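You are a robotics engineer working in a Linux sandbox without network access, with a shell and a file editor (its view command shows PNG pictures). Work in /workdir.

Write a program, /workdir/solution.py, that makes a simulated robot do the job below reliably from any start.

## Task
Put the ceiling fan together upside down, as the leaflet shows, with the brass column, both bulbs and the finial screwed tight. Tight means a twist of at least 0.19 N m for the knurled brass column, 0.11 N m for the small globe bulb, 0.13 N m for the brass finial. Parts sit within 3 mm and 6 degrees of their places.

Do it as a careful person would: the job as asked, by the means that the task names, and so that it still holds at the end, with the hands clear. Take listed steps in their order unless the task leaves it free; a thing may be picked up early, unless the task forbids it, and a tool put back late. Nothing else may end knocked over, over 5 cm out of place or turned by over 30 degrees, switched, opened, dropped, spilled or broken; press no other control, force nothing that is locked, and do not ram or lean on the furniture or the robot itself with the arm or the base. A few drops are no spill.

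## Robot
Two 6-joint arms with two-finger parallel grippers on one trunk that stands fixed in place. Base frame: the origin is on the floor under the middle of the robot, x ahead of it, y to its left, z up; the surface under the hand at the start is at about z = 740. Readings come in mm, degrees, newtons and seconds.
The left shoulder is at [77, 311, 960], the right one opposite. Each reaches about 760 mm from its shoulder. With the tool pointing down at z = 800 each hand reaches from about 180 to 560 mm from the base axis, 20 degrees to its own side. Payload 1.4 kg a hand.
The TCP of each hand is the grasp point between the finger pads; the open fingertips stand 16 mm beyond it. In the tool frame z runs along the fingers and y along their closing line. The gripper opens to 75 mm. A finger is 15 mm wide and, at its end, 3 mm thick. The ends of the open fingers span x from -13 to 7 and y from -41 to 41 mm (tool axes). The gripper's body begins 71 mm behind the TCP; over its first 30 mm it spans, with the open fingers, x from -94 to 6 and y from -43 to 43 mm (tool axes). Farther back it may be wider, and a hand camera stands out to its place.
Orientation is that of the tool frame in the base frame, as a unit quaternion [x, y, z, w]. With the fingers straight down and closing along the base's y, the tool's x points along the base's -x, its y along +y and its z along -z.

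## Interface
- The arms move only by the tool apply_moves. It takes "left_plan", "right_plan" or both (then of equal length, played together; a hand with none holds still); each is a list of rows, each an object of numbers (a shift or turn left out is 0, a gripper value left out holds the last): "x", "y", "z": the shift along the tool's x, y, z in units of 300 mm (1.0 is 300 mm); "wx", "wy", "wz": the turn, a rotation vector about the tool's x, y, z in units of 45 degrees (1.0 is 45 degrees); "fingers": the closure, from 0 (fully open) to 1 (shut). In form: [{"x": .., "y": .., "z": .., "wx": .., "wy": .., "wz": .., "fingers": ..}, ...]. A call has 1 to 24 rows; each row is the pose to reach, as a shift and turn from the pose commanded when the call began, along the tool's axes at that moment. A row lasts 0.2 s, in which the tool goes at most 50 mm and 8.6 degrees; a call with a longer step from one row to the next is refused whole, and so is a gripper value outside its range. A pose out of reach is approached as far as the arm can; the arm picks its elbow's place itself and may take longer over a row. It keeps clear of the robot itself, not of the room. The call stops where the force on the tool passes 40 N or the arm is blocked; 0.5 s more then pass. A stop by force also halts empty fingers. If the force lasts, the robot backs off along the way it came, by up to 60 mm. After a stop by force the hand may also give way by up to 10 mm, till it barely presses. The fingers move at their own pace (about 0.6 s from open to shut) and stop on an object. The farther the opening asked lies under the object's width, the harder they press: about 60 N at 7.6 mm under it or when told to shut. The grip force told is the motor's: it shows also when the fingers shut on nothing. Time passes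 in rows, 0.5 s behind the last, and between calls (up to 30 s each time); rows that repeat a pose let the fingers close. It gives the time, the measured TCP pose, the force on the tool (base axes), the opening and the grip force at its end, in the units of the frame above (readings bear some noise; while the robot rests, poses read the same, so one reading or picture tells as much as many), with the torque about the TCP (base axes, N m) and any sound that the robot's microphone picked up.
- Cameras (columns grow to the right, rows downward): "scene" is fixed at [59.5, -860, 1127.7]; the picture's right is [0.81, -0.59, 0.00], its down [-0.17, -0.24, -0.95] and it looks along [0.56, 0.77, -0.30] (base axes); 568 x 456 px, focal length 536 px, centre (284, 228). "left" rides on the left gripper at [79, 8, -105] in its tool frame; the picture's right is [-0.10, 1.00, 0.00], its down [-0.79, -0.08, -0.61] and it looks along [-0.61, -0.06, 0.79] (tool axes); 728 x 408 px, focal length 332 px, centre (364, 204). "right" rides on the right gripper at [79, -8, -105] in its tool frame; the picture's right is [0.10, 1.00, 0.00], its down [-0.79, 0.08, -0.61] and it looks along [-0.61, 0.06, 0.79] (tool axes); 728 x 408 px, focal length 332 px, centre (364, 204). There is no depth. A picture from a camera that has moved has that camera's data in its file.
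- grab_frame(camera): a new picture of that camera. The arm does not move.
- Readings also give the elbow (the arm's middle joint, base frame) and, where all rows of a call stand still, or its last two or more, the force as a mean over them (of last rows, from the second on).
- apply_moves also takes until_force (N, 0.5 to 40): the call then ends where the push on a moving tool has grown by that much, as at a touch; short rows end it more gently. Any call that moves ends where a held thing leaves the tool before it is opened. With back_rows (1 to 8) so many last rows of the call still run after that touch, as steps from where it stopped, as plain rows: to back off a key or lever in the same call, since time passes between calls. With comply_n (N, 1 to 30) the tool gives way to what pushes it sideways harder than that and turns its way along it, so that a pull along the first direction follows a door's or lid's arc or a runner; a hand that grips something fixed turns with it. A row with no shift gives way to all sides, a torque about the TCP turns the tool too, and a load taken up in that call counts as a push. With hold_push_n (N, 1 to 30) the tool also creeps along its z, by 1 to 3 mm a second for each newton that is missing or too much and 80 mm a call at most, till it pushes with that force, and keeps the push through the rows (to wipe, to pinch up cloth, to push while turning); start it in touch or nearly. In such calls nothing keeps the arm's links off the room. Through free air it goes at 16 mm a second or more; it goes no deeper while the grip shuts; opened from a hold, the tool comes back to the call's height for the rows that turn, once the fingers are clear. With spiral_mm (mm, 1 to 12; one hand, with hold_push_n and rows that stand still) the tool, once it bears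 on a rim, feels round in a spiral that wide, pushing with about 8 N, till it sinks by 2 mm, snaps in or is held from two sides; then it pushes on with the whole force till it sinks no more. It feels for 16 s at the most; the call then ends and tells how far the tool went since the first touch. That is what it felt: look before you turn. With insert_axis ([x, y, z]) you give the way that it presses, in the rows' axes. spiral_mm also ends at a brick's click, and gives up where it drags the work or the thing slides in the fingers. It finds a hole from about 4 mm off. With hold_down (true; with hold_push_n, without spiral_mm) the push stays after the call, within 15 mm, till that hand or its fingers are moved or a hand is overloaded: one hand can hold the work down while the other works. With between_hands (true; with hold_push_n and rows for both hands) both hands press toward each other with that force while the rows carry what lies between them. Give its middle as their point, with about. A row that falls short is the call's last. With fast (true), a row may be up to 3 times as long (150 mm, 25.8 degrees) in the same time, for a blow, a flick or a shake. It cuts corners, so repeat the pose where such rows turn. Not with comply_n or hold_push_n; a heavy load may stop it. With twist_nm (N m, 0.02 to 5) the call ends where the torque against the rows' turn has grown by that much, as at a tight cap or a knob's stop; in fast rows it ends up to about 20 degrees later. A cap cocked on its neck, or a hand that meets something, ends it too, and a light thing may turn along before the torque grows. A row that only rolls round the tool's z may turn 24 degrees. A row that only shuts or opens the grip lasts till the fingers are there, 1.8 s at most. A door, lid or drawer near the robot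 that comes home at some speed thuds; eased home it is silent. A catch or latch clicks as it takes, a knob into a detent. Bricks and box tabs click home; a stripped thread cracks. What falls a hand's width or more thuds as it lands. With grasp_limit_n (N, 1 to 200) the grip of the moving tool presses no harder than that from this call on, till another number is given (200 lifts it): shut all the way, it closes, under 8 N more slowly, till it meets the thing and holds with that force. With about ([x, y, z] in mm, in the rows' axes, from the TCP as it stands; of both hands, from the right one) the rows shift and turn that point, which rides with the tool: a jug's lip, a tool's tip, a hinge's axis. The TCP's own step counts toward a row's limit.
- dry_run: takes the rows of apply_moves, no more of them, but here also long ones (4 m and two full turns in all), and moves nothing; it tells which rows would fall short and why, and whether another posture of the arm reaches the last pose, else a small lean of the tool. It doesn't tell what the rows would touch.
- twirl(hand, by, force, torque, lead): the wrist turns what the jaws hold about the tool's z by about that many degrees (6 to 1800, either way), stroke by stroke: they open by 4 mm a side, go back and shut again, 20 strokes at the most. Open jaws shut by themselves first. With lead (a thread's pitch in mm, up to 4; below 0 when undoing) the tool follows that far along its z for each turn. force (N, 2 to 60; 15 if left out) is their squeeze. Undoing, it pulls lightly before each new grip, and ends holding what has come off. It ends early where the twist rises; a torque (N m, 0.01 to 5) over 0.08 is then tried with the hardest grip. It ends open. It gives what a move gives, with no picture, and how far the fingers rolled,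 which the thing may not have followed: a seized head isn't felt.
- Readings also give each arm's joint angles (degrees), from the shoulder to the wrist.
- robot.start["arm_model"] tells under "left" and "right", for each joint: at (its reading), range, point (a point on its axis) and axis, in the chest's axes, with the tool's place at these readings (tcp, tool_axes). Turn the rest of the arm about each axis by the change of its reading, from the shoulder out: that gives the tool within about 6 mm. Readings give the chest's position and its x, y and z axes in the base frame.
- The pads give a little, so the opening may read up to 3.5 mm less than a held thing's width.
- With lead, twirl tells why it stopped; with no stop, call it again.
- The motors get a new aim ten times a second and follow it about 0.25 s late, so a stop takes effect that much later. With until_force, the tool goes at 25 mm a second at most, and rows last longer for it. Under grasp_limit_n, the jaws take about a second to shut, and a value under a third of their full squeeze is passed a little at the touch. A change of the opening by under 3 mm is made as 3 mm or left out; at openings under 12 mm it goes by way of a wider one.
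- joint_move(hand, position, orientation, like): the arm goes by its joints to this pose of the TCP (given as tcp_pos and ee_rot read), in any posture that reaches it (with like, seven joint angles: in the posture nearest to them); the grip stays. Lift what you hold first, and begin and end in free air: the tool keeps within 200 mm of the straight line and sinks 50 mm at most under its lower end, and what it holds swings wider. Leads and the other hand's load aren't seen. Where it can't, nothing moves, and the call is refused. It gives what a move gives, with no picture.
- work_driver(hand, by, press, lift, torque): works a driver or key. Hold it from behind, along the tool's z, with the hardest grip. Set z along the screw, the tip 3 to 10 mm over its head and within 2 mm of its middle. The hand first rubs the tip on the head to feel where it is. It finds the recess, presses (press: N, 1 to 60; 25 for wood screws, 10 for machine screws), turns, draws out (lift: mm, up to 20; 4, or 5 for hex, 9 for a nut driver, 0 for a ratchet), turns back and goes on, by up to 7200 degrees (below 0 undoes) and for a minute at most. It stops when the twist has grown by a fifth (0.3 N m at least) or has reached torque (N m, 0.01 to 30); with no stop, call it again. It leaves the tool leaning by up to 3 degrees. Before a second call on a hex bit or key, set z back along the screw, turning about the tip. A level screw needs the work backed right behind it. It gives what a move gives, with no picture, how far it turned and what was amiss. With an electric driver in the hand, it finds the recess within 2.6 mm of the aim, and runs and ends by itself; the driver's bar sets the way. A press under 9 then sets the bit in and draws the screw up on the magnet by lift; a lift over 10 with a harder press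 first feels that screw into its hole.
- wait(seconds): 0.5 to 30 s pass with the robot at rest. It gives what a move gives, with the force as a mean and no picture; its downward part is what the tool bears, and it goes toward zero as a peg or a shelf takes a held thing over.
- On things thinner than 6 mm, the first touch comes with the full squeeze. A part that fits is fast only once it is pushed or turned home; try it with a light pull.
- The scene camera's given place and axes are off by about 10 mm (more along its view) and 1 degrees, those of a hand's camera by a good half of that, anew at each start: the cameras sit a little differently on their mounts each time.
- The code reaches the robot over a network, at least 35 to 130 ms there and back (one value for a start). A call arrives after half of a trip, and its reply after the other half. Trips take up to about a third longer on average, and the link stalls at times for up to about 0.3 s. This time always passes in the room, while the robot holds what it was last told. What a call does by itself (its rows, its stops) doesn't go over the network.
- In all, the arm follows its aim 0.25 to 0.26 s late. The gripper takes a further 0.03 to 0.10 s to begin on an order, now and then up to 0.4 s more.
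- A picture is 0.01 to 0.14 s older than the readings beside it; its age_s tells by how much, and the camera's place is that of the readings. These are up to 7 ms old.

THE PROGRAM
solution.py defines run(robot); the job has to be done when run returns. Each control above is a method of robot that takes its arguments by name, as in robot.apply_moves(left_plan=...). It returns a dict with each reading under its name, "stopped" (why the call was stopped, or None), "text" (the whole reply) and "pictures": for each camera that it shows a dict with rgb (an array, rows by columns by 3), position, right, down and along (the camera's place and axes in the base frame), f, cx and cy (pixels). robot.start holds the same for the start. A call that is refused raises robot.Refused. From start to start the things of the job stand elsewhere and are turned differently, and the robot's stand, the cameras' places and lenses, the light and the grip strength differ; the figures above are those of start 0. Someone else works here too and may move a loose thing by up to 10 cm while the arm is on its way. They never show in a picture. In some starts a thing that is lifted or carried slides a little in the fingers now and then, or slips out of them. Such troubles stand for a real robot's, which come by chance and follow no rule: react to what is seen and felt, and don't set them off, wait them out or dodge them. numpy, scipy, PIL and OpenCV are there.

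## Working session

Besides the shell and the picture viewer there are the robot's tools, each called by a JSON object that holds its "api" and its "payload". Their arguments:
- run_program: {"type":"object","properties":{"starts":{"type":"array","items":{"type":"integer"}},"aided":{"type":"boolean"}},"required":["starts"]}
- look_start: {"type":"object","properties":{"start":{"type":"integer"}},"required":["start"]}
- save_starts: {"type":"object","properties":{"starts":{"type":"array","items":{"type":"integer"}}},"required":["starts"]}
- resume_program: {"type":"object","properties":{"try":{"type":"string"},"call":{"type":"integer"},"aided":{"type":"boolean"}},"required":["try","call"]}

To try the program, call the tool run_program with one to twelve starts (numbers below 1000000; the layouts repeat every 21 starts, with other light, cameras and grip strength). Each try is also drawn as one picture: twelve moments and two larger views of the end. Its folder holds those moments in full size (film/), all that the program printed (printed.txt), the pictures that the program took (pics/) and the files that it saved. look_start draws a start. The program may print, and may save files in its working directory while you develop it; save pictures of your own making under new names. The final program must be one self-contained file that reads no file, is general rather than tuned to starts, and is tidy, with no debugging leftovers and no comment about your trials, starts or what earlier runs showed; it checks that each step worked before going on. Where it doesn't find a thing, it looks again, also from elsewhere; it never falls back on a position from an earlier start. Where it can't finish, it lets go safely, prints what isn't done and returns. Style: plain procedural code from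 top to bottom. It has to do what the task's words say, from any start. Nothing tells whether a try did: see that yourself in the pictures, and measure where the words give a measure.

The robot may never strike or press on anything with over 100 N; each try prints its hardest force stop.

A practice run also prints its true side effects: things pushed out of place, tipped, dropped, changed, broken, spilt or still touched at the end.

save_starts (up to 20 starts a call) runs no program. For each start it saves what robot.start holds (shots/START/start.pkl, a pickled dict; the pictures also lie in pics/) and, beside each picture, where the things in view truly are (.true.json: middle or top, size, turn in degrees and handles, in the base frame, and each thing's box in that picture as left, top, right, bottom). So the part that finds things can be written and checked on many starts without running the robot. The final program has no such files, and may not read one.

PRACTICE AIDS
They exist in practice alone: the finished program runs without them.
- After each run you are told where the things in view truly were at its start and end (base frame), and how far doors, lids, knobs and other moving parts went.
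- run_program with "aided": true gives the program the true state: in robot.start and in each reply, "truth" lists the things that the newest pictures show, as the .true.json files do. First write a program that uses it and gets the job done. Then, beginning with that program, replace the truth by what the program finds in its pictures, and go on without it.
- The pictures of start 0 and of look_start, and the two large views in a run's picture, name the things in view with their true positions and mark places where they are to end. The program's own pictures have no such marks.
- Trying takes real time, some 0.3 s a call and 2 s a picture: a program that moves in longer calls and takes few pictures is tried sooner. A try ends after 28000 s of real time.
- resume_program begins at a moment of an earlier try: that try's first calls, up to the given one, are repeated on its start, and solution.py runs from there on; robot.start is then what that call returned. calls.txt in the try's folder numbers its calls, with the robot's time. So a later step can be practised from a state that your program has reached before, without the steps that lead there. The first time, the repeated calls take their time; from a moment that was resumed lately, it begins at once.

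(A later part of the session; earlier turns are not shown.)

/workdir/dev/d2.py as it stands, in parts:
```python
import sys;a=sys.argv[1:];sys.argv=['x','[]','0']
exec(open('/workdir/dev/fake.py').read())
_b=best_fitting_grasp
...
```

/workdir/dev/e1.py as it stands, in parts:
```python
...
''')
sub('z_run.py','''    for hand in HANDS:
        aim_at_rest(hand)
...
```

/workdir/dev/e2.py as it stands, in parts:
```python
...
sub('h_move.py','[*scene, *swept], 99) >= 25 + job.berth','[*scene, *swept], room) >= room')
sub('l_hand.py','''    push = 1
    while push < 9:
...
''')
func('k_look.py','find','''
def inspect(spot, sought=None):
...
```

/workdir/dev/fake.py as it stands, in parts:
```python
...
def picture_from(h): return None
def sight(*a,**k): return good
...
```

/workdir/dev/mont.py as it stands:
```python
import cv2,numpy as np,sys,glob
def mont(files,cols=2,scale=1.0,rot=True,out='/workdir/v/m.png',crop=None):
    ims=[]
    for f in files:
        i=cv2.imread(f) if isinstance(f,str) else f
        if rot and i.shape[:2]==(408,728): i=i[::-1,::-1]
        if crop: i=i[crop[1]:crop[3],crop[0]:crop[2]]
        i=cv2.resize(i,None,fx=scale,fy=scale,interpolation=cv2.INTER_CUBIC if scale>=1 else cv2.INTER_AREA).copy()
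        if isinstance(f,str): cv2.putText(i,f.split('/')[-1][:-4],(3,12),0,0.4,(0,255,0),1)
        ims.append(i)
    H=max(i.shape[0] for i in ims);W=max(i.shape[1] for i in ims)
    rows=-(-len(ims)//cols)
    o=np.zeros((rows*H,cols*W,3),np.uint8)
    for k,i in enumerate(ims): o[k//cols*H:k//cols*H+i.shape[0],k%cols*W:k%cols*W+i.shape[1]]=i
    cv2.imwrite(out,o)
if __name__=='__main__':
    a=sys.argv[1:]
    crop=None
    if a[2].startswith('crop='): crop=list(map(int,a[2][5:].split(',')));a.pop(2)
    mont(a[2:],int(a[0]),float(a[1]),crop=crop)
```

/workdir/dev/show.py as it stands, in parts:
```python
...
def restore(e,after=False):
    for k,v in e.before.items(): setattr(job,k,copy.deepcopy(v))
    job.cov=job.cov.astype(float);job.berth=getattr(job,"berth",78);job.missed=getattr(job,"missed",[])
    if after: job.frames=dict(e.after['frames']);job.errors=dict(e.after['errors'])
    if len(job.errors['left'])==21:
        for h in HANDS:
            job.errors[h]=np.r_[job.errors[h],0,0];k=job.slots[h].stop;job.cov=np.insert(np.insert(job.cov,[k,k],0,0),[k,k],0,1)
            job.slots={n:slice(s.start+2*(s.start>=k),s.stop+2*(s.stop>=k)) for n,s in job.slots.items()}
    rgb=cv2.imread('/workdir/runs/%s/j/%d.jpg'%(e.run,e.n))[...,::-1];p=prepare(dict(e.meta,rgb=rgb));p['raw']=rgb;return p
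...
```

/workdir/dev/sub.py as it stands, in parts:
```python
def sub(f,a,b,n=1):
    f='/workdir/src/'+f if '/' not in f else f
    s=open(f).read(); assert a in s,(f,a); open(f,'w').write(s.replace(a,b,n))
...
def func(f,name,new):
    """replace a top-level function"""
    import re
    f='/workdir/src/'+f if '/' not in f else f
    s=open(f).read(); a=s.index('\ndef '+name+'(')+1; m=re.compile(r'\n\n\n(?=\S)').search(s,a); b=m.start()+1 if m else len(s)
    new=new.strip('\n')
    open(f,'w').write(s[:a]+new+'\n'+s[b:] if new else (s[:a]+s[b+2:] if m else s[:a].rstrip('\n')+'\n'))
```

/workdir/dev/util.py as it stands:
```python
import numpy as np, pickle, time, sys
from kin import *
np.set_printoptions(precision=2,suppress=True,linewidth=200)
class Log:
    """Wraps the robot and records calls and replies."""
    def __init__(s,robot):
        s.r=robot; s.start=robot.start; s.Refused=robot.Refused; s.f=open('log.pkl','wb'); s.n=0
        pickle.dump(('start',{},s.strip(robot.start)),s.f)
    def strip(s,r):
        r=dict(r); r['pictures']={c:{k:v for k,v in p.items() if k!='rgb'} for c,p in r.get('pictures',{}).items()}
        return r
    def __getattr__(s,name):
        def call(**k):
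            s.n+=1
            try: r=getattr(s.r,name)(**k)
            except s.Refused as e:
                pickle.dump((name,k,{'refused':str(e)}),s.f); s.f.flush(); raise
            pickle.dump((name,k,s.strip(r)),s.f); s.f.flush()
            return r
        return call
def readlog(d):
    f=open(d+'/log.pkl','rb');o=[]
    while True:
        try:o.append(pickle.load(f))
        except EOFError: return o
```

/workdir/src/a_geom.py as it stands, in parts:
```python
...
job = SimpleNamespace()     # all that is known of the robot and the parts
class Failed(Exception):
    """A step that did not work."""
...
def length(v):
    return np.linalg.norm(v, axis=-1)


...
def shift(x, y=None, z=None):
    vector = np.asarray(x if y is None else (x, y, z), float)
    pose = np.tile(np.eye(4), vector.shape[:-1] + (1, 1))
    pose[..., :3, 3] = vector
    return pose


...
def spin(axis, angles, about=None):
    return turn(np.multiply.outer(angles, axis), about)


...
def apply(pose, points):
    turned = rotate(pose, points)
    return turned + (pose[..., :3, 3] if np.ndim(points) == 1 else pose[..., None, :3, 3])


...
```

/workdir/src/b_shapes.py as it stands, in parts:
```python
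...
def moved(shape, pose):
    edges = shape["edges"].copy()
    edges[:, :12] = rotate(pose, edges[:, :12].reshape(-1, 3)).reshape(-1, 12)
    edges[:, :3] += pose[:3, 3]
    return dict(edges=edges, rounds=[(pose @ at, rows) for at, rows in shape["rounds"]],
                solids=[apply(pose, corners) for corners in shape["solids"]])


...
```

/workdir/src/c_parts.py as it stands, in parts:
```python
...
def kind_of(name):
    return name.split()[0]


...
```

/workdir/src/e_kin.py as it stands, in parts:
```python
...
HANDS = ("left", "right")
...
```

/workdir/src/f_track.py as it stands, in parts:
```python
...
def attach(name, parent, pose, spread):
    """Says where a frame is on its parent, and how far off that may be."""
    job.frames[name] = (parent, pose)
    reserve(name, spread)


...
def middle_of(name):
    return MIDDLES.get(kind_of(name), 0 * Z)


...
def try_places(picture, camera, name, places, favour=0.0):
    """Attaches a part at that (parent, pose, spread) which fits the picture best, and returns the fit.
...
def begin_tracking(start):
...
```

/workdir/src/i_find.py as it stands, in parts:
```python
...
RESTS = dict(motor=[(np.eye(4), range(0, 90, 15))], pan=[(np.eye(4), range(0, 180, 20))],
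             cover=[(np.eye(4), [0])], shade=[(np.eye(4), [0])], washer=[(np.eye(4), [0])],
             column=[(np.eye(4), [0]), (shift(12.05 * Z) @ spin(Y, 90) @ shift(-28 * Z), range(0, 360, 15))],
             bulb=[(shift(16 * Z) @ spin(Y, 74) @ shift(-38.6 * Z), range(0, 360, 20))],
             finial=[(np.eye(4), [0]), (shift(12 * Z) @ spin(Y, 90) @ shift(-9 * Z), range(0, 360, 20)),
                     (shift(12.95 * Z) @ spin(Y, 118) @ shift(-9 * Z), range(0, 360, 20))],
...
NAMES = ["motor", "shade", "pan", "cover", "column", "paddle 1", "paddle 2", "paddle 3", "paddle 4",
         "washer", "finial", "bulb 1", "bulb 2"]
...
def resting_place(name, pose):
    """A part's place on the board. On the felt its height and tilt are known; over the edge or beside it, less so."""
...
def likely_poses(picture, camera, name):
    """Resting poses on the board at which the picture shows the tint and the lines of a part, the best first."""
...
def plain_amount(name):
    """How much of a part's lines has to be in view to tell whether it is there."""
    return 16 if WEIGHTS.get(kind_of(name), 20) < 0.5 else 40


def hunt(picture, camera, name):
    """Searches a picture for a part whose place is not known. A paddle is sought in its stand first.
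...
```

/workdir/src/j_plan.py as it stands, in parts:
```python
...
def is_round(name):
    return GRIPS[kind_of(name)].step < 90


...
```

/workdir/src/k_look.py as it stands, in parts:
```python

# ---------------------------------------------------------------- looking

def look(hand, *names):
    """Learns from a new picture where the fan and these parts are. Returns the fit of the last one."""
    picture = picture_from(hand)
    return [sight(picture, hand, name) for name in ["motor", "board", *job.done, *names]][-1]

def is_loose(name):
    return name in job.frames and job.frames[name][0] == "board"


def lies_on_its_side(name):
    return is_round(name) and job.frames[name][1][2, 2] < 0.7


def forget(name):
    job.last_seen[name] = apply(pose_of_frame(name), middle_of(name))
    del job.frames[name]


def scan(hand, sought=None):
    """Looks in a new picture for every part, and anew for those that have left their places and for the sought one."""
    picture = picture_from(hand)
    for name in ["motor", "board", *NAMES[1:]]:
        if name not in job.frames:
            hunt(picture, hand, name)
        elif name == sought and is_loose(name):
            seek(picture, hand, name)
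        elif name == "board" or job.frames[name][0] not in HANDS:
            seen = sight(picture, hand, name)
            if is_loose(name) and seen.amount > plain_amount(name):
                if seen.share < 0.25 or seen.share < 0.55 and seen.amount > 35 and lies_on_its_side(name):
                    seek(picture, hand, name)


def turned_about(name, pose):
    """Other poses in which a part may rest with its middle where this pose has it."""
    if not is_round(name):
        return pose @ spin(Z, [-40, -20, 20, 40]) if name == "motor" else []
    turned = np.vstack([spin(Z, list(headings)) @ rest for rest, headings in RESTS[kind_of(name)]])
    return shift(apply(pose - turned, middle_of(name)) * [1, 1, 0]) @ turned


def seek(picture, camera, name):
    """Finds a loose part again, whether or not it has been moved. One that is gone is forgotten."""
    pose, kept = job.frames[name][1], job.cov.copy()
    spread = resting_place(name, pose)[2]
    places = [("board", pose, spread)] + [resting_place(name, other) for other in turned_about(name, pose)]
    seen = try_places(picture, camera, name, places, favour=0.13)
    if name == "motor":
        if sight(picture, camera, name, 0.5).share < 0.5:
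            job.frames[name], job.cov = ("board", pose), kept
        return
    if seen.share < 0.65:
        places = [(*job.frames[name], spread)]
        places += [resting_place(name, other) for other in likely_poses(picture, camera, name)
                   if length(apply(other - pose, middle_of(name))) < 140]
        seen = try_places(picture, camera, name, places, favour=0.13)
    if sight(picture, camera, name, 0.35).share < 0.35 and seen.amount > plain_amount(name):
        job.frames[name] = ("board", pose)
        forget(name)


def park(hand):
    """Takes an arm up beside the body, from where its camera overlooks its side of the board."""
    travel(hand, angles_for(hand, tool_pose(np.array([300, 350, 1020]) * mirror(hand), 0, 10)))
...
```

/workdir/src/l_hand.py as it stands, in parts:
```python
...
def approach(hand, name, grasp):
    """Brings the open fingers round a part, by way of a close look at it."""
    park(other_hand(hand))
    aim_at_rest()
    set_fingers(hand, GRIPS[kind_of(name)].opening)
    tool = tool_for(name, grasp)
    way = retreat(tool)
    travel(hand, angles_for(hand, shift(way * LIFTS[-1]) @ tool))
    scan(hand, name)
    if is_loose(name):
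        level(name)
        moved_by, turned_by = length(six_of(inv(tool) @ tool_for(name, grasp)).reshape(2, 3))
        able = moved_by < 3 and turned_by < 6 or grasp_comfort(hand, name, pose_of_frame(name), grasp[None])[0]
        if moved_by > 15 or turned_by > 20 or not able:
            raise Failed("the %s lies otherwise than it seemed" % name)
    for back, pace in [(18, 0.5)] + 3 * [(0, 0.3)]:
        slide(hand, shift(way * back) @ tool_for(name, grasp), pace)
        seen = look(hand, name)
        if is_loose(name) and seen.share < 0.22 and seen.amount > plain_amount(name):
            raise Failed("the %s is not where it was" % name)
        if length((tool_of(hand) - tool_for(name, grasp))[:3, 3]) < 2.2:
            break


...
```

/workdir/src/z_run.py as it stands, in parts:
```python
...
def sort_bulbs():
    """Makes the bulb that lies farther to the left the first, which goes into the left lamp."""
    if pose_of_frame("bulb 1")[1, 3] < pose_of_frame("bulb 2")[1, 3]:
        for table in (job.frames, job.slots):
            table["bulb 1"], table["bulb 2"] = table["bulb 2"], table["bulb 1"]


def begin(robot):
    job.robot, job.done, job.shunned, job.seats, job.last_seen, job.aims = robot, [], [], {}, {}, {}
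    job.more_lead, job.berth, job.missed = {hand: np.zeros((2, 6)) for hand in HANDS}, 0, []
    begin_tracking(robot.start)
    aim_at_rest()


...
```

```bash
cd /workdir; cat dev/fake.py; cat dev/both.sh; cat dev/y1.py | head -40; cat dev/hooks.py; ls dev | tr '\n' ' '; grep -n "MIDDLES\|def is_round" -A2 src/c_parts.py
```

```text
"""kinematic run of the whole program with perfect perception: python fake.py "[0,1]" seed [v]"""
import os;os.environ['OMP_NUM_THREADS']=os.environ['OPENBLAS_NUM_THREADS']='1'
exec(open('/workdir/dev/y1.py').read().split("if __name__")[0].replace('from lib import *',"exec(open('/workdir/dev/lib.py').read())"))
V=len(sys.argv)>3;OUT=[];CLOCK=[0]
def note(*a):
    OUT.append(' '.join(map(str,a)))
    if V: print('%5.0f'%CLOCK[0],*a,flush=True)
good=SimpleNamespace(share=.7,amount=100,evidence=10)
def drive(hand,angles,push=0*Z,twist=0.,free=True):
    angles=np.asarray(angles);CLOCK[0]+=.2*(len(angles)+3)+.6
    if leeway(angles).min()<-4: note('LIMIT',hand,leeway(angles).min().round(1),sys._getframe(2).f_code.co_name,sys._getframe(3).f_code.co_name)
    job.angles[hand]=angles[-1].clip(LOWEST,HIGHEST)
    pts=points_of(bodies_of(hand)[1:5],true_links(hand,angles.clip(LOWEST,HIGHEST))).astype(np.float32)
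    for n,sc in [(n,[body_of(n)]) for n in parts() if n not in(CUR[0],*riders(hand))]+[('arm',arm_shapes(other_hand(hand)))]:
        g=gaps(pts,sc,5).min()
        if g<(0.5 if CUR[0]!='washer' else -2.5): note('NEAR',hand,n,g.round(1),sys._getframe(2).f_code.co_name,sys._getframe(3).f_code.co_name,CUR[0])
CUR=[None]
def set_fingers(hand,opening,squeeze=200): job.reply[hand+'_opening']=opening or GRIPS[kind_of(CUR[0])].width-1;job.reply[hand+'_grasp_force']=0 if opening else 20;CLOCK[0]+=1.4
def pause(s=.5): pass
def aim_at_rest(): CLOCK[0]+=1.5
def picture_from(h): return None
def sight(*a,**k): return good
def seek(*a): pass
def check_hold(*a): pass
def tighten(h,n,w,b):
    set_fingers(h,0);swing(h,n,-SWING);set_fingers(h,GRIPS[kind_of(n)].width+12);return 1
def bites(h,n): swing(h,n,-SWING);return True
_approach=approach
def approach(h,n,g): CUR[0]=n;_approach(h,n,g)
_sink=sink
def sink(h,n,d):
    if d>0: _sink(h,n,min(d,offset(n)[2]-SEATS[kind_of(n)].entry+min(SEATS[kind_of(n)].depth,9)))
def wrapf(name,post=None):
    f=globals()[name]
    def g(*a,**k):
        try: r=f(*a,**k)
        except Failed as e:
            if not hasattr(e,'s'): e.s=1;note('FAILED',name,e)
            raise
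        if post: post(r,*a)
        return r
    globals()[name]=g
for n in 'route approach put_in shove enter screw_tight move_aside'.split(): wrapf(n)
wrapf('lay_down',lambda r,h,n,p:(V or os.environ.get('L') or n in job.seats) and note('%s->%s%s'%(n,p[:2,3].round().astype(int),'^' if p[2,2]>.99 else '')))
wrapf('best_stand',lambda r,n,p:V and note(n,'stand',six_of(shift(-p[:3,3])@r@inv(p)@shift(p[:3,3]))[[0,1,5]].round().astype(int)))
wrapf('best_fitting_grasp',lambda r,n:(V or r[0]<.2) and note('%s %s%.2f'%(n,(r[1] or '-')[0],r[0])+('(g%.2f s%.2f p%.0f)'%(grasp_comfort(r[1],n,pose_of_frame(n),r[2][None])[0],best_seat_pose(r[1],n,r[2])[0],pitch_of(r[2])) if r[1] else '')))
_btg=best_turning_grasp
wrapf('best_turning_grasp',lambda r,n:V and note('turn %s %s'%(n,r[0][0]),joint_angles(r[0],pose_of_frame(n)@r[1]).round()))
wrapf('viewpoint',lambda r,*a:r is None and note('no view',CUR[0]))
_watch=watch
def watch(h,n,p):
    _watch(h,n,p)
    if os.environ.get('W'):
        own=SEATS[kind_of(n)];m=apply(p,own.tip)+own.entry*Z;e=pose_of_frame(h+' camera')[:3,3]-m;o=pose_of_frame(other_hand(h)+' camera')[:3,3]-m
        keep=job.angles[other_hand(h)];job.angles[other_hand(h)]=posture_for(other_hand(h),n,shift(own.entry*Z)@p)
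        pic=dict(f=332.,centre=np.array([363.5,203.5]),floor=np.zeros((408,728)))
        am=lambda x:visible_lines(pic,*view_of(h,x))['weights'].sum()
        note('W %s d%.0f e%.0f a%.0f n%.0f'%(n,length(e),90-angle_between(e,Z),angle_between(e,o),am(n)));job.angles[other_hand(h)]=keep
exec(open('/workdir/dev/variants.py').read())
if os.environ.get('VAR'):
    def run(r):
        try: BODIES[os.environ['VAR']](r)
        except Failed as e: print('Stopped',e)
def explain(h,n,g):
    sc,p=best_seat_pose(h,n,g);st=seating_stages(n,p)@g;A=angles_for(h,st);fan=['motor',*job.done];op=GRIPS[kind_of(n)].width+12
    for a in A:
        links=true_links(h,a[None]);pts=points_of(bodies_of(h,op)[1:5],links).astype(np.float32);tips=length(pts[0]-links[0,6,:3,3])<op/2+18
        o=[(gaps(pts[:,~tips],[body_of(x)],12)[0].round(1),x) for x in parts() if x!=n]+[(gaps(pts[:,~tips],[(PEDESTAL,np.eye(4))],12)[0].round(1),'ped')]
        note('\n   ',a.round(),'lee %.0f'%leeway(a),'tips %.1f'%gaps(pts[:,tips],[body_of(x) for x in fan],9)[0],min(o))
if os.environ.get('X'):
    _bf=best_fitting_grasp
    def best_fitting_grasp(n):
        r=_bf(n)
        if r[1] and best_seat_pose(r[1],n,r[2])[0]<.4: explain(r[1],n,r[2])
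        return r
_tk=take
def take(h,n,g):
    if kind_of(n)=='bulb':
        a=np.degrees(np.arcsin(abs(g[2,1])));d=apply(inv(g),GRIPS['bulb'].point)[2]
        if a>35 or d>7: note('%s askew %.0f depth %.0f'%(n,a,d))
    _tk(h,n,g)
for k in eval(sys.argv[1]):
    _s=sight;t0=time.time();OUT.clear();CLOCK[0]=0;setup(k,k+int(sys.argv[2]));job.last_seen={};job.shunned=[]
    def begin(robot): pass
    run(None);print(k,'robot %.0f s, cpu %.0f s:'%(CLOCK[0],time.time()-t0),'' if V else ' | '.join(dict.fromkeys(OUT)).replace('paddle ','P').replace('bulb ','B'),flush=True)
cd /workdir/dev
(timeout 570 python fake.py "list($1)[::2]" $2 > /tmp/f0.txt 2>&1) & timeout 570 python fake.py "list($1)[1::2]" $2 > /tmp/f1.txt 2>&1; wait; cat /tmp/f0.txt /tmp/f1.txt | grep -v 'is tight' | sed 's/Not done.*//' | cut -c1-${3:-420}
"""kinematic dry run of the plan on a layout"""
from lib import *
def setup(k,seed):
    s=pickle.load(open(f'/workdir/shots/{k}/start.pkl','rb'));begin_tracking(s);T=shot_truth(k);dice=np.random.default_rng(seed)
    job.errors['left'][:6]=dice.normal(size=6)*ARM_SPREAD[:6];job.errors['right'][:6]=dice.normal(size=6)*ARM_SPREAD[:6]
    for h in HANDS: job.errors[h][18:20]=dice.normal(size=2)*[6,2]
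    for h in HANDS*('BS' in os.environ): job.errors[h][18]=float(os.environ['BS'])
    P=sorted(T['fan paddle'],key=lambda t:t['centre'][1]);p=truth_pose(P[1]);B=shift(*p[:2,3],FELT)@spin(Z,P[1]['yaw'])@shift(200.3,325,0)
    attach('board','world',B,[1]*6);put=lambda n,T:attach(n,'board',inv(B)@T,[1]*6)
    for i,t in enumerate(P): put('paddle %d'%(i+1),truth_pose(t) if t['tilt']<5 else truth_pose(dict(t,tilt=4))@spin(X,-11))
    L={0:[-188.2,591.8,14.7,-10.4,5.6,-34.2],4:[-174,564.5,14.9,-21.4,3.9,-6.5],20:[-204,569.4,14.3,-11.4,4.9,-26.3]}
    if k in L: attach('paddle 4','board',nudge(np.array(L[k])),[1]*6)
    for n,v in T.items():
        kd=KIND.get(n)
        for i,t in enumerate(v):
            if kd in('motor','cover','pan','shade','column','washer'): put(kd,truth_pose(dict(t,tilt=0)))
            if kd in('bulb','finial'): put(kd+(' %d'%(i+1) if kd=='bulb' else ''),shift(*t['centre'][:2],FELT)@spin(Z,{719:126,729:-100,787:-126,723:121}.get(int(t['centre'][0]),dice.uniform(0,360)))@shift(11 if kd=='bulb' else -5,0,0)@RESTS[kd][0][0])
    job.done=[];job.seats={};job.berth=78;job.shunned=[];job.missed=[]
    for h in HANDS: job.angles[h]=angles_for(h,tool_pose([300,SHOULDERS[h][1]*1.1,1020],0,15))
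    return put
def pitch_of(T): return angle_between(T[:3,2],-Z)*(1 if T[2,0]<0 else -1)
if __name__=='__main__':
  for k in eval(sys.argv[1]):
    put=setup(k,k+int(sys.argv[2]));t0=time.time();choose_site();o=['%d site %s'%(k,six_of(job.site)[[0,1,5]].round().astype(int))]
    def stage(n,why):
        level(n);G,m=moving_grasps(n);s,h,g,p=best_move(n,HANDS,G,[m*grasp_comfort(h,n,pose_of_frame(n),G) for h in HANDS])
        if h is None: o.append('%s:no'%n);return
        if why!='way' and later_comfort(n,p)<.12: o.append('%s:later'%n);return
        o.append('%s:%s %s%.2f p%d->%s%s %.2f'%(n,why,h[0],s,pitch_of(pose_of_frame(n)@g),p[:2,3].round().astype(int),'^' if p[2,2]>.99 else '',later_comfort(n,p)));put(n,p)
    def tidy(way_only):
        for n in ORDER[4:]:
            level(n)
            if gap_of(n,pose_of_frame(n),swept_by_fan(),10)<6: stage(n,'way')
            elif not way_only and later_comfort(n,pose_of_frame(n))<.12: stage(n,'%.2f'%later_comfort(n,pose_of_frame(n)))
    def shove(goal):
        for i in range(4):
            d=six_of(inv(goal)@pose_of_frame('motor'))
            if length(d[:2])<6 and abs(d[5])<4: return
            h,g,T=best_shove(goal)
            if h is None: o.append('SHOVE FAILS');put('motor',goal);return
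"""Development hooks: logging of looks and moves. exec'd into the program's globals."""
import copy,traceback
DEV=SimpleNamespace(f=None,n=0,open=None,seen=[],depth=0,truth=[],t0=time.time())
def flush_look():
    if DEV.open:
        cam,before,meta=DEV.open;DEV.open=None
        say('#%d'%DEV.n,cam[0].upper(),'; '.join(s for _,s in DEV.seen))
        after=dict(frames=dict(job.frames),errors=dict(job.errors))
        with open('looks.pkl','ab') as f: pickle.dump((DEV.n,cam,[n for n,_ in DEV.seen],before,after,meta,DEV.truth),f)
def say(*a):
    flush_look()
    if DEV.f is None: DEV.f=open('trace.txt','w')
    print('%6.1f'%job.reply['t']+' '*DEV.depth,*a,file=DEV.f,flush=True)
def state(h):
    r=job.reply;return 'F%s M%s o%.1f g%.0f'%(fmt(r.get(h+'_mean force',r[h+'_contact_force'])),fmt(r[h+'_torque'],2),r[h+'_opening'],r[h+'_grasp_force'])
def fmt(v,d=1): return '['+' '.join('%g'%(round(float(x),d)+0.0) for x in np.ravel(v))+']'
def snapshot(): return {k:copy.deepcopy(v) for k,v in vars(job).items() if k not in('robot','reply')}|{'reply':{k:v for k,v in job.reply.items() if k not in('pictures','truth')}}
_sight=sight
def sight(picture,camera,name,*a,**k):
    before=pose_of_frame(name);eye=pose_of_frame(camera+' camera');out=_sight(picture,camera,name,*a,**k)
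    m=middle_of(name);d=apply(inv(pose_of_frame(camera+' camera'))@pose_of_frame(name),m)-apply(inv(eye)@before,m)
    if out.amount>8: DEV.seen.append((name,'%s %d/%.2f%s'%(name.replace('paddle ','P').replace('bulb ','B'),out.amount,out.share,fmt(d) if length(d)>.75 else '')))
    return out
def picture_from(hand):
    flush_look();r=job.robot.grab_frame(camera=hand);p=r['pictures'][hand];DEV.n+=1;DEV.seen=[];DEV.truth=r.get('truth',[])
    os.makedirs('j',exist_ok=True);cv2.imwrite('j/%d.jpg'%DEV.n,p['rgb'][...,::-1],[cv2.IMWRITE_JPEG_QUALITY,96,cv2.IMWRITE_JPEG_SAMPLING_FACTOR,cv2.IMWRITE_JPEG_SAMPLING_FACTOR_444])
    before=snapshot();before['cov']=before['cov'].astype(np.float32);DEV.open=(hand,before,{k:p[k] for k in('f','cx','cy')})
    return prepare(p)
def true_of(*kinds): return ' '.join('%s%s y%g t%g'%(KIND[t['name']],fmt(t['centre']),t['yaw'],t['tilt']) for t in DEV.truth if KIND.get(t['name']) in kinds)
_take_readings=take_readings
class TimeUp(Exception): pass
DEV.budget=1e9
def take_readings(reply):
    if time.time()-DEV.t0>DEV.budget: raise TimeUp()
    flush_look();_take_readings(reply)
    for line in reply['text'].split('\n'):
        if re.search('sound|heard|microphone|click|crack|thud',line): say('SOUND',line)
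    if reply.get('stopped'): say('STOPPED',reply['stopped'])
import re
def brief(a):
    if isinstance(a,np.ndarray): return fmt(six_of(a),0) if a.shape==(4,4) else fmt(a,1) if a.size<7 else '..'
    return '%.3g'%a if isinstance(a,float) else getattr(a,'__name__',str(a))
def traced(fname,enter=True,after=None):
    f=globals()[fname]
    def g(*a,**k):
        label=fname+' '+' '.join(brief(x) for x in a)
        if enter: say('>',label)
        DEV.depth+=enter
        try: r=f(*a,**k)
        except Failed as e:
            if not hasattr(e,'said'): say('FAILED in',fname,':',e);e.said=True
            raise
        finally: DEV.depth-=enter
        if after: say('=',fname,after(r,*a))
        return r
    g.__name__=fname;globals()[fname]=g
def at_seat(r,h,n,*a): return fmt(offset(n))+' '+state(h) if n in job.frames else ''
def held(h): return riders(h)[0] if riders(h) else None
for _n in ('put_in','screw_tight','clear_hands','shove','take','lay_down','enter','survey'): traced(_n)
for _n in ('line_up','sink','rub','lower'): traced(_n,False,at_seat)
traced('swing',False,lambda r,h,n,ang,*a:'%g yaw %.1f '%(ang,heading(tool_of(h)[:3,1])-90)+at_seat(r,h,n))
traced('let_go',False,lambda r,h,n,*a:at_seat(r,h,n)+' '+true_of('motor',kind_of(n)))
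traced('look_twice',False,at_seat)
traced('settle',False,lambda r,h,g,*a:fmt(job.angles[h]-g,2)+(fmt(offset(held(h))) if held(h) in job.seats else ''))
traced('close_on',False,lambda r,h,n,*a:state(h)+' '+fmt(six_of(r))+' '+true_of(kind_of(n),'motor'))
traced('forget',False,lambda r,n:n)
traced('best_fitting_grasp',False,lambda r,n:'%.2f %s %s'%(r[0],r[1],brief(pose_of_frame(n)@r[2]) if r[1] else ''))
traced('plan_move',False,lambda r,n:'%s %s -> %s'%(n,r[0],brief(r[2]) if r[0] else ''))
traced('best_seat_pose',False,None)
traced('best_turning_grasp',False,lambda r,n:'%s back %.0f pitch %.0f %s'%(r[0],turn_of(r[2]@inv(r[1]))[2],angle_between(r[1][:3,2],-Z),fmt(joint_angles(r[0],pose_of_frame(n)@r[1]),0)))
traced('roll',False,lambda r,h,n,*a:at_seat(r,h,n))
traced('bites',False,lambda r,h,n:str(r)+' '+at_seat(r,h,n))
traced('make_sure',False,lambda r,h,n:fmt(offset(n))+' '+true_of(kind_of(n)))
traced('twist_of',False,lambda r,h,a:'%.3f yaw %.1f '%(r,heading(tool_of(h)[:3,1])-90)+state(h))
traced('tighten',False,lambda r,h,n,w,b:'%.3f of %.2f'%(r,w))
traced('miss_of_motor',False,lambda r,g:fmt(r[0])+' %.1f '%r[1]+true_of('motor'))
def checkpoint(label):
    with open('state_%s.pkl'%label.replace(' ',''),'wb') as f: pickle.dump((job.robot.n,snapshot()),f)
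    say('CHECKPOINT',label,'call',job.robot.n,'cpu %.0f real %.0f'%(time.process_time(),time.time()-DEV.t0))
def resume(robot,run,label):
    n,s=pickle.load(open('/workdir/runs/%s/state_%s.pkl'%(run,label),'rb'))
    for k,v in s.items(): setattr(job,k,v)
    job.robot=Log(robot);job.robot.n=n
_persist=persist
def persist(step,*a):
    if step.__name__ in('fit_part','shove','fit_paddle'): checkpoint(step.__name__[:3]+'_'+(a[0] if isinstance(a[0],str) else str(len(job.done))))
    return _persist(step,*a)
_run=run
def run(robot,body=None):
    try: (body or _run)(Log(robot))
    except TimeUp: say('TIME UP')
    except Exception as e: say('CRASH',traceback.format_exc());print('CRASH',repr(e))
    say('END',job.done,'cpu %.0f real %.0f'%(time.process_time(),time.time()-DEV.t0))
__pycache__ a1.py a10.py a11.py a12.py a13.py a14.py a15.py a16.py a17.py a18.py a19.py a2.py a20.py a21.py a22.py a3.py a4.py a5.py a6.py a7.py a8.py a9.py aims.py arm0.py arm1.pkl b1.py b10.py b11.py b12.py b13.py b14.py b15.py b16.py b17.py b18.py b19.py b2.py b3.py b4.py b5.py b6.py b6_0.txt b6_1.txt b7.py b8.py b9.py ba.py ba1.pkl ba2.pkl both.sh build.sh calls.py d1.py d2.py d3.py e1.py e2.py exp1.py exp2.py fake.py fin.py fing.py fing0.pkl fing1.pkl fing2.py fing3.pkl fing3.py head.py hold.py hooks.py kin.py lib.py lint.py meet.pkl models0.py mont.py mv.py p4.py p5.py rp.py show.py smoke.py sub.py sumry.py sw.py t1.py t2.py t2.sh t3.py t4.py t5.py t6.py t7.py t8.py t9.py tr.sh tru.py tw.py txt.py u1.py u2.py u3.py u4.py u5.py u6.py util.py variants.py votes0.pkl votes1.pkl w1.py w2.pkl w2.py w3.py x1.py x2.pkl x2.py x3.py x4.py x5.py x6.py y1.py y2.py y3.py z1.py zoom.py 67:MIDDLES = dict(board=0 * Z, motor=85 * Z, paddle=80 * X, pan=15 * Z, bulb=36 * Z, cover=20 * Z, column=35 * Z,
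68-               shade=85 * Z, washer=4.4 * Z, finial=9 * Z)
69-WEIGHTS = dict(paddle=0.9, cover=1.4, pan=1.6, column=0.9, bulb=0.2, shade=1.4, washer=0.1, finial=0.4)
```

```bash
cd /workdir; cat dev/b16.py 2>/dev/null | head -40; cat dev/lib.py | head -60
```

```text
from lib import *
import glob,re
for run in sorted(r.split('/')[-1] for r in glob.glob('/workdir/runs/01[789]_start*')):
    F=open('/workdir/runs/%s/log.pkl'%run,'rb');last={};out=[];tcp=[]
    while True:
        try: n,k,r=pickle.load(F)
        except Exception: break
        if not isinstance(r,dict): continue
        if 'left_tcp_pos' in r: tcp.append((r['t'],np.array([r['left_tcp_pos'],r['right_tcp_pos']])));t=r['t']
        for x in r.get('truth',[]):
            kind=KIND.get(x['name'])
            if not kind or kind=='board': continue
            c=np.array(x['centre']);known=last.setdefault(kind,[])
            hit=[q for q in known if length(q[1]-c)<8]
            if hit: hit[0][0]=t;hit[0][1]=c;continue
            if len(known)>={'bulb':2,'paddle':4}.get(kind,1) and c[2]<(840 if kind=='motor' else 806):
                q=min(known,key=lambda q:length(q[1]-c))
                near=min([length(p-q[1]).min() for tt,p in tcp if tt>=q[0]-1]+[999])
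                if near>(110 if kind in('motor','paddle') else 60) and length(q[1]-c)<130 and q[1][2]<840: out.append('%s %.0f-%.0f s %s->%s near %.0f'%(kind,q[0],t,q[1][:2].astype(int),c[:2].astype(int),near))
                known.remove(q) if False else None;known[[id(z) for z in known].index(id(q))]=[t,c]
            elif len(known)<{'bulb':2,'paddle':4}.get(kind,1): known.append([t,c])
            else:
                q=min(known,key=lambda q:length(q[1]-c));q[0]=t;q[1]=c
    print(run,out)
import glob,json,pickle,sys,os,time
for _f in sorted(glob.glob('/workdir/src/*.py')): exec(compile(open(_f).read(),_f,'exec'))
def angle_between(a,b): return np.degrees(np.arccos(np.clip((unit(a)*unit(b)).sum(-1),-1,1)))
np.set_printoptions(precision=2,suppress=True,linewidth=200)
from mont import mont
from util import Log
def rawpic(path):
    j=json.load(open(path[:-4]+'.json')); j['rgb']=cv2.imread(path)[...,::-1]; return j
def loadpic(path):
    j=rawpic(path); p=prepare(j); p['path']=path; p['raw']=j['rgb']; return p
def readlog(d):
    f=open(d+'/log.pkl','rb');o=[]
    while True:
        try:o.append(pickle.load(f))
        except Exception: return o
def shot_truth(k):
    T={}
    for c in ('scene','left','right'):
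        for t in json.load(open(f'/workdir/shots/{k}/pics/000_{c}.true.json'))['things']:
            if all(u['centre']!=t['centre'] for u in T.setdefault(t['name'],[])): T[t['name']].append(t)
    return T
def plot(panels,cols=3,W=420,H=300,out='/workdir/v/m.png'):
    """panels: list of (title,[(x,y,bgr,line)])"""
    ims=[]
    for title,series in panels:
        im=np.full((H,W,3),255,np.uint8);xs=np.concatenate([s[0] for s in series]);ys=np.concatenate([s[1] for s in series])
        lo=np.array([xs.min(),ys.min()]);hi=np.array([xs.max(),ys.max()]);sp=(hi-lo)+1e-9;lo=lo-.05*sp;sp=sp*1.1
        f=lambda x,y:(int((x-lo[0])/sp[0]*(W-1)),int(H-1-(y-lo[1])/sp[1]*(H-1)))
        for a in (0,1):
            st=10**np.floor(np.log10(sp[a]/3));st*=1 if sp[a]/st<9 else 2 if sp[a]/st<18 else 5
            for v in np.arange(np.ceil(lo[a]/st),(lo[a]+sp[a])/st)*st:
                p=f(v,v);c=(150,)*3 if abs(v)<1e-9 else (225,)*3
                cv2.line(im,(p[0],0) if a==0 else (0,p[1]),(p[0],H) if a==0 else (W,p[1]),c);cv2.putText(im,'%g'%round(v,6),(p[0]+2,H-3) if a==0 else (2,p[1]-2),0,.35,(0,0,0))
        for x,y,c,line in series:
            P=[f(a,b) for a,b in zip(x,y)]
            for p in P: cv2.circle(im,p,2,c,-1)
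            if line: cv2.polylines(im,[np.array(P)],False,c)
        cv2.putText(im,title,(40,14),0,.5,(0,0,0));cv2.rectangle(im,(0,0),(W-1,H-1),(0,0,0));ims.append(im)
    mont(ims,cols,1,out=out)
COL=[(0,0,255),(255,0,0),(0,160,0),(0,0,0),(200,0,200),(0,160,200)]
def pose_of(r,h):
    T=shift(np.array(r[h+'_tcp_pos']));T[:3,:3]=Rotation.from_quat(r[h+'_ee_rot']).as_matrix();return T
KIND={'ceiling fan motor':'motor','fan paddle':'paddle','hub cover':'cover','lamp pan':'pan','amber lamp shade':'shade','thick black washer':'washer','knurled brass column':'column','small globe bulb':'bulb','brass finial':'finial','tan felt board':'board'}
def draw(pic,camera,names=None,s=1.5,crop=None,rot=True,label=None):
    im=cv2.resize(np.ascontiguousarray(pic['raw'][...,::-1]),None,fx=s,fy=s,interpolation=cv2.INTER_CUBIC)
    back=inv(pose_of_frame(camera+' camera'))
    for n in (parts() if names is None else names):
        sh,bl=(finger_outline(n,opening_of(n)),[]) if n in HANDS else (SHAPES[kind_of(n)],[(a,back@b,c) for a,b,c in blinds_for(camera,n)])
        T=back@pose_of_frame(n);l=visible_lines(pic,sh,T,bl);px,nn=trace(pic,l,T)
        for p,d,t in zip(px,unit(nn),l['tones']):
            f=lambda p:tuple(int(v) for v in ((p+0.5)*s-0.5)*16)
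            cv2.circle(im,f(p),10,(0,255,0),-1,cv2.LINE_AA,4)
            if t: cv2.line(im,f(p),f(p+2*d),(0,255,255),1,cv2.LINE_AA,4)
    if rot and pic['raw'].shape[0]==408: im=im[::-1,::-1]
    if crop: im=im[int(crop[1]*s):int(crop[3]*s),int(crop[0]*s):int(crop[2]*s)]
    im=np.ascontiguousarray(im)
    if label: cv2.putText(im,label,(3,14),0,.5,(0,255,255),1)
    return im
def frames_of(run):
    """yields (call index, last reply, camera, path) for each grab_frame of a logged run"""
```

```bash
cd /workdir/dev; cat > e3.py <<'EOF'
from sub import *
func('k_look.py','scan','''
def scan(hand, sought=None):
    """Looks in a new picture for every part, and anew for those that have left their places and for the sought one."""
    picture = picture_from(hand)
    for name in ["motor", "board", *NAMES[1:]]:
        if name not in job.frames:
            hunt(picture, hand, name)
        elif name == sought and is_loose(name):
            seek(picture, hand, name)
        elif name == "board" or job.frames[name][0] not in HANDS:
            seen = sight(picture, hand, name)
            if is_loose(name) and seen.amount > plain_amount(name):
                if seen.share < 0.25 or seen.share < 0.55 and seen.amount > 35 and lies_on_its_side(name):
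                    seek(picture, hand, name)
                elif lies_on_its_side(name):
                    weigh_rests(picture, hand, name)
''')
func('k_look.py','turned_about','''
def weigh_rests(picture, camera, name):
    """Chooses how a round part rests where it is. As one look may mislead, all looks at it in this place count."""
    pose, kept = job.frames[name][1], job.cov.copy()
    middle, turned = apply(pose, middle_of(name)), np.vstack([spin(Z, list(ways)) @ rest for rest, ways in RESTS[kind_of(name)]])
    rests = shift(apply(pose - turned, middle_of(name)) * [1, 1, 0]) @ turned
    fits = [try_places(picture, camera, name, [resting_place(name, rest)]) for rest in rests]
    job.frames[name], job.cov = ("board", pose), kept
    evidence = np.array([seen.evidence for seen in fits])
    if fits[evidence.argmax()].amount > plain_amount(name) and fits[evidence.argmax()].share > 0.35:
        place, votes = job.votes[name]
        votes = votes * (length(place - middle) < 10) + evidence
        job.votes[name] = middle, np.maximum(votes - votes.max(), -12)
        if votes[rests[:, :3, 2] @ pose[:3, 2] > 0.96].max(initial=-np.inf) < votes.max() - 1.5:
            attach(name, *resting_place(name, rests[votes.argmax()]))
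            sight(picture, camera, name)
''')
func('k_look.py','seek','''
def seek(picture, camera, name):
    """Finds a loose part again, whether or not it has been moved. One that is gone is forgotten."""
    if is_round(name):
        weigh_rests(picture, camera, name)
    pose, kept = job.frames[name][1], job.cov.copy()
    spread = resting_place(name, pose)[2]
    if name == "motor":
        try_places(picture, camera, name, [("board", pose @ spin(Z, by), spread) for by in (0, -40, -20, 20, 40)], favour=0.13)
        if sight(picture, camera, name, 0.5).share < 0.5:
            job.frames[name], job.cov = ("board", pose), kept
        return
    places = [("board", pose, spread)]
    seen = try_places(picture, camera, name, places)
    if seen.share < 0.65:
        places += [resting_place(name, other) for other in likely_poses(picture, camera, name)
                   if 10 * is_round(name) <= length(apply(other - pose, middle_of(name))) < 140]
        seen = try_places(picture, camera, name, places, favour=0.13)
    if sight(picture, camera, name, 0.35).share < 0.35 and seen.amount > plain_amount(name):
        job.frames[name] = ("board", pose)
        forget(name)
''')
sub('l_hand.py','''            raise Failed("the %s lies otherwise than it seemed" % name)
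''','''            raise Failed("the %s lies otherwise than it seemed" % name)
        job.votes[name] = NO_VOTES
''')
sub('k_look.py','''# ---------------------------------------------------------------- looking

''','''# ---------------------------------------------------------------- looking

NO_VOTES = (0 * Z, 0)       # where a part was, and how much the looks at it there spoke for each way to rest


''')
sub('z_run.py','for table in (job.frames, job.slots):','for table in (job.frames, job.slots, job.votes):')
sub('z_run.py','''    begin_tracking(robot.start)
''','''    job.votes = dict.fromkeys(NAMES, NO_VOTES)
    begin_tracking(robot.start)
''')
sub('/workdir/dev/y1.py','job.berth=78;','job.berth=0;job.votes=dict.fromkeys(NAMES,NO_VOTES);')
sub('/workdir/dev/fake.py','def seek(*a): pass','def seek(*a): pass\ndef weigh_rests(*a): pass')
sub('/workdir/dev/show.py','job.berth=getattr(job,"berth",78);','job.berth=getattr(job,"berth",0)%78;job.votes=getattr(job,"votes",None) or dict.fromkeys(NAMES,NO_VOTES);')
EOF
python e3.py; python lint.py; sed -n 60,125p ../src/c_parts.py; cat ../src/d_edges.py
```

```text
unused [] 2223 lines; longest 129
               cylinder(27, 10.8, 33.8), circle(9.5, 33.8)),
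    column=join(lathe([(12.05, 0), (12.05, 54.3), (10.5, 56)], sharp=(0, 2)), lathe([(2.74, 56), (2.74, 99.5), (1.5, 100.9)])),
    shade=join(lathe([(77.8, 0), (77.9, 25), (77.3, 45), (70.8, 63), (57.2, 78), (31.1, 87), (18.8, 89.9)],
                     sharp=(0,), step=5), cylinder(18.85, 89.9, 104.1), circle(3.15, 104.1)),
    washer=join(cylinder(17, 0, 8.8, tone=-1), circle(4.1, 8.8)),
    finial=join(lathe([(12, 0), (12, 14), (8.5, 19.7), (3.9, 22.3)], sharp=(0,), step=2), circle(4.15, 0, (0, -1)),
                lathe([(3.9, 22.6), (4.6, 25.9), (0.5, 29.6)], step=2)))
MIDDLES = dict(board=0 * Z, motor=85 * Z, paddle=80 * X, pan=15 * Z, bulb=36 * Z, cover=20 * Z, column=35 * Z,
               shade=85 * Z, washer=4.4 * Z, finial=9 * Z)
WEIGHTS = dict(paddle=0.9, cover=1.4, pan=1.6, column=0.9, bulb=0.2, shade=1.4, washer=0.1, finial=0.4)


def kind_of(name):
    return name.split()[0]


def mirror(hand):
    return np.array([1, 1 if hand == "left" else -1, 1])


def nominal_mount(hand):
    """The pose of the hand's camera in the tool's frame."""
    side = mirror(hand)[1]
    mount = shift(79, 8 * side, -105)
    axes = np.c_[[-0.1 * side, 1, 0], [-0.79, -0.08 * side, -0.61], [-0.61, -0.06 * side, 0.79]]
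    mount[:3, :3] = Rotation.from_matrix(axes).as_matrix()
    return mount


def finger_outline(hand, opening):
    """The lines of the open fingers as the hand's own camera sees them, each with the finger on one side."""
    runs = [(1, [(4.8, 2, 15.9), (4.8, 6.9, -11.1), (5, 21.8, -47.1), (3.4, 23.8, -51), (2.7, 24.2, -65)]),
            (1, [(-46.1, 1, -28.1), (-8.4, -1, 13.7), (5, -0.4, 16.9)]),
            (1, [(5.7, -31.6, -63.3), (5.5, -9.5, -63.2)]),
            (-1, [(-62, -25.8, -61.4), (5.4, -25.5, -61.4), (5.6, -25.4, -53.5), (5.3, -8, -11.2), (5, -3.5, 15.4),
                  (4.3, -1.2, 17.5), (-8.2, -0.6, 14.8), (-56, -3.3, -39.2)]),
            (0, [(-1.7, -17.9, -69.8), (-1.7, 1.9, -69.8)])]
    edges = []
    for side, corners in runs:
        corners = (np.array(corners) + Y * side * opening / 2) * mirror(hand)
        for a, b in zip(corners, corners[1:]):
            sight = unit(nominal_mount(hand)[:3, 3] - a)
            out = unit(np.cross(sight, b - a)) * mirror(hand)[1]
            edges.append(edge_points(a, b, unit(out + sight), unit(out - sight), 2.5, -1))
    return dict(edges=np.vstack(edges), rounds=[], solids=[])


@lru_cache(maxsize=None)
def gripper_shape(opening):
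    """The fingers and the gripper's body, in the tool's frame."""
    sections = np.array([[(x, y, z) for x in (back, 5.5) for y in (0, thick)] for z, back, thick in
                         [(16, -9, 2.5), (-11, -31, 7), (-35, -53, 17), (-50, -80, 24), (-62, -94, 25.5)]])
    pieces = [np.vstack(pair) + Y * opening / 2 for pair in (sections[:2], sections[1:4], sections[3:])]
    body = block(-94, 6, 45, -101, -62)
    return dict(bulk(body), solids=pieces + [piece * [1, -1, 1] for piece in pieces] + body["solids"])


def wrist_shape(hand):
    """The gripper's motor and the camera on its rod, in the tool's frame."""
    return bulk(join(moved(cylinder(32, -200, -101), shift(-44 * X)), block(-15, 85, 10, -140, -115),
                     moved(block(-12, 12, 12, -24, -1.5), nominal_mount(hand))))


WRISTS = {hand: wrist_shape(hand) for hand in ("left", "right")}
ARM_SHAPES = {1: bulk(block(-35, 35, 45, 0, 300)), 3: bulk(block(-80, 35, 38, -30, 105)),
              2: bulk(prism(rectangle(-95, 35, 45, -35), rectangle(-95, -25, 42, 280)))}


# ---------------------------------------------------------------- fitting shapes to pictures
# Poses here are in the camera's frame. Blinds are the (shape, pose, margin) of what may hide a shape.

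BEVEL = 0.9     # how far a seen edge may lie outside or inside the true one


def prepare(picture):
    """Adds what the edge search needs to a camera's picture."""
    smooth = cv2.GaussianBlur(picture["rgb"].astype(np.float32), (0, 0), 0.7)
    channels = cv2.transform(smooth, np.array([[1 / 3, 1 / 3, 1 / 3], [1, -1, 0], [0, 1, -1]]))
    slopes = [cv2.Sobel(channels, cv2.CV_32F, *d, scale=0.125) for d in ((1, 0), (0, 1))]
    return dict(rgb=smooth, floor=1.5 + 0.025 * channels[..., 0], slopes=slopes, f=picture["f"],
                centre=np.array([picture["cx"], picture["cy"]]) - 0.5)


def project(picture, points):
    return points[..., :2] / np.maximum(points[..., 2:], 1.0) * picture["f"] + picture["centre"]


def inside(picture, pixels, border=3):
    height, width = picture["floor"].shape
    return ((pixels > border) & (pixels < [width - 1 - border, height - 1 - border])).all(-1)


def sample(image, pixels):
    pixels = pixels.astype(np.float32)
    return cv2.remap(image, pixels[..., 0], pixels[..., 1], cv2.INTER_LINEAR, borderMode=cv2.BORDER_REPLICATE)


def visible_lines(picture, shape, pose, blinds):
    """The points on the shape's lines that the picture can show; their tangents keep the shape on one side."""
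    rows, shown = contour(shape, inv(pose)[:3, 3])
    points = apply(pose, rows[:, :3])
    keep = np.flatnonzero(shown & (points[:, 2] > 25) & inside(picture, project(picture, points)))
    for other, other_pose, margin in [(shape, pose, -0.4), *blinds]:
        back = inv(other_pose)
        keep = keep[~hidden(apply(back, points[keep]), back[:3, 3], other, margin)]
    rows = rows[keep]
    side = (np.cross(rows[:, 3:6], rows[:, :3] - inv(pose)[:3, 3]) * rows[:, 6:9]).sum(1)
    lines = dict(points=rows[:, :3], tangents=rows[:, 3:6] * np.where(side < 0, -1, 1)[:, None],
                 normals=unit(rows[:, 6:9]), tones=rows[:, 10])
    return dict(lines, weights=np.minimum(1, length(trace(picture, lines, pose)[1]) * rows[:, 9] / 4))


def trace(picture, lines, pose):
    """The pixels of the lines' points, and their outward normals, as long as a millimetre of line."""
    points = apply(pose, lines["points"])
    pixels = project(picture, points)
    along = project(picture, points + rotate(pose, lines["tangents"])) - pixels
    return pixels, along[..., ::-1] * [1, -1]


def edge_candidates(picture, pixels, normals, tones, reach):
    """Offsets along each normal at which the contrast peaks, and how much each is like such an edge."""
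    steps = np.arange(-reach - 1, reach + 1.1, 1.0)
    pixels = pixels[:, None] + steps[:, None] * normals[:, None]
    slope_x, slope_y = (sample(slope, pixels) for slope in picture["slopes"])
    across = slope_x * normals[:, None, :1] + slope_y * normals[:, None, 1:]
    contrast = length(across)
    aligned = contrast ** 2 / ((slope_x ** 2 + slope_y ** 2).sum(2) + 0.3)
    likeness = contrast ** 2 / (contrast ** 2 + sample(picture["floor"], pixels) ** 2) * aligned ** 4
    likeness *= np.where(across[..., 0] * tones[:, None] > 0, 0.15, 1.0)
    before, here, after = contrast[:, :-2], contrast[:, 1:-1], contrast[:, 2:]
    peak = (here > before) & (here >= after)
    offsets = steps[1:-1] + peak * 0.5 * (before - after) / np.minimum(before - 2 * here + after, -1e-6)
    return offsets, peak * likeness[:, 1:-1] * np.sqrt(here / (here.max(1, keepdims=True) + 1e-6))


def edge_distances(picture):
    """For 24 directions, each pixel's distance to an edge that gets lighter that way; then to one of either sense."""
    if "distances" not in picture:
        slopes = [(slope * (100 / picture["floor"][..., None])).astype(np.int16) for slope in picture["slopes"]]
        rows, columns = np.nonzero(cv2.Canny(*slopes, 60, 110, L2gradient=True))
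        slope = np.stack([s[rows, columns] for s in picture["slopes"]], -1)
        strongest = slope[np.arange(len(rows)), length(slope).argmax(1)]
        direction = heading(strongest) + 180 * ((strongest * slope[:, 0]).sum(1) < 0)
        maps = []
        for angle in range(0, 360, 15):
            blank, these = np.ones(picture["floor"].shape, np.uint8), np.abs(wrap(direction - angle)) < 16
            blank[rows[these], columns[these]] = 0
            maps.append(cv2.convertScaleAbs(cv2.distanceTransform(blank, cv2.DIST_L2, 3).clip(0, 60), alpha=4))
        picture["distances"] = np.stack(maps + [np.minimum(maps[k], maps[k - 12]) for k in range(24)])
    return picture["distances"]


def overlap(picture, lines, poses, slack):
    """The share of the lines that lies within about slack pixels of a like edge, for each of the poses."""
    pixels, normals = trace(picture, lines, poses)
    seen = inside(picture, pixels)
    layer = np.round(heading(normals) / 15).astype(int) % 24 + 24 * (lines["tones"] == 0)
    columns, rows = np.moveaxis(np.round(pixels).astype(int) * seen[..., None], -1, 0)
    closeness = np.exp(-0.5 * (np.arange(256) / 4 / slack) ** 2)[edge_distances(picture)[layer, rows, columns]]
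    return np.where(seen, closeness, 0.25) @ lines["weights"] / lines["weights"].sum()


def pixel_rates(picture, lines, pose, middle):
    """How far each line point moves along its normal as the shape is nudged about its middle, and as it swells."""
    pixels, normals = trace(picture, lines, pose)
    probes = [*apply(nudge(0.01 * np.eye(6), middle) @ pose, lines["points"]),
              apply(pose, lines["points"] + 0.01 * lines["normals"])]
    return pixels, unit(normals), 100 * ((project(picture, np.array(probes)) - pixels) * unit(normals)).sum(-1).T


def search(picture, lines, pose, middle, prior, blur):
    """The likeliest nudges of the shape, by drawing from the prior and closing in on the best draws."""
    some = {key: values[::1 + len(values) // 90] for key, values in lines.items()}
    root, dice = np.linalg.cholesky(prior), np.random.default_rng(0)
    parents, scale = np.zeros((1, 6)), 1.3
    while True:
        draws = parents[np.arange(900) % len(parents)] + dice.normal(size=(900, 6)) * scale
        draws[:len(parents)] = parents
        slack = max(1.3, 0.3 * blur * scale)
        scores = 40 * overlap(picture, some, nudge(draws @ root.T, middle) @ pose, slack) - (draws ** 2).sum(1) / 2
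        order = np.argsort(-scores)
        if blur * scale < 2:
            return draws[order[:8]].mean(0) @ root.T
        parents, scale = draws[order[:int(6 + 40 * scale)]], scale * 0.45


def align(picture, shape, pose, middle, prior, blinds):
    """Nudges a shape onto the picture's edges, given the covariance of that nudge.

    Bevels and glints make a part look a little thicker or thinner, so the shape may also swell.
    Returns the nudge, its new covariance, the amount of line in view and the share of it that matches.
    """
    six, swell, firmness = np.zeros(6), 0.0, np.linalg.inv(block_diag(prior, BEVEL ** 2))
    lines = visible_lines(picture, shape, pose, blinds)
    if lines["weights"].sum() < 4:
        return six, prior, 0.0, 0.0
    rates = pixel_rates(picture, lines, pose, middle)[2][:, :6]
    blur = np.sqrt(np.average(((rates @ prior) * rates).sum(1), weights=lines["weights"]))
    if blur > 1.5:
        six = search(picture, lines, pose, middle, prior, blur)
    for stage, width in enumerate((2.0, 1.3, 0.9, 0.7)):
        now = nudge(six, middle) @ pose
        if stage in (0, 2):
            lines = visible_lines(picture, shape, now, blinds)
        if lines["weights"].sum() < 4:
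            return 0 * six, prior, 0.0, 0.0
        pixels, normals, rates = pixel_rates(picture, lines, now, middle + six[:3])
        pixels = pixels + normals * rates[:, 6:] * swell
        offsets, likeness = edge_candidates(picture, pixels, normals, lines["tones"], int(2.5 * width + 1.5))
        step = np.zeros(7)
        for _ in range(5):
            share = likeness * np.exp(-0.5 * ((offsets - (rates @ step)[:, None]) / width) ** 2)
            total = share.sum(1)
            aims = (share * offsets).sum(1) / (total + 1e-9)
            trust = lines["weights"] * total / (total + 0.2) / (0.5 + width ** 2)
            normal = firmness + rates.T @ (rates * trust[:, None])
            step = np.linalg.solve(normal, rates.T @ (aims * trust) - firmness @ np.r_[six, swell])
        six, swell = np.r_[six[:3] + step[:3], turn_of(turn(step[3:6]) @ turn(six[3:]))], swell + step[6]
    return six, np.linalg.inv(normal)[:6, :6], lines["weights"].sum(), np.average(total.clip(0, 1), weights=lines["weights"])
```

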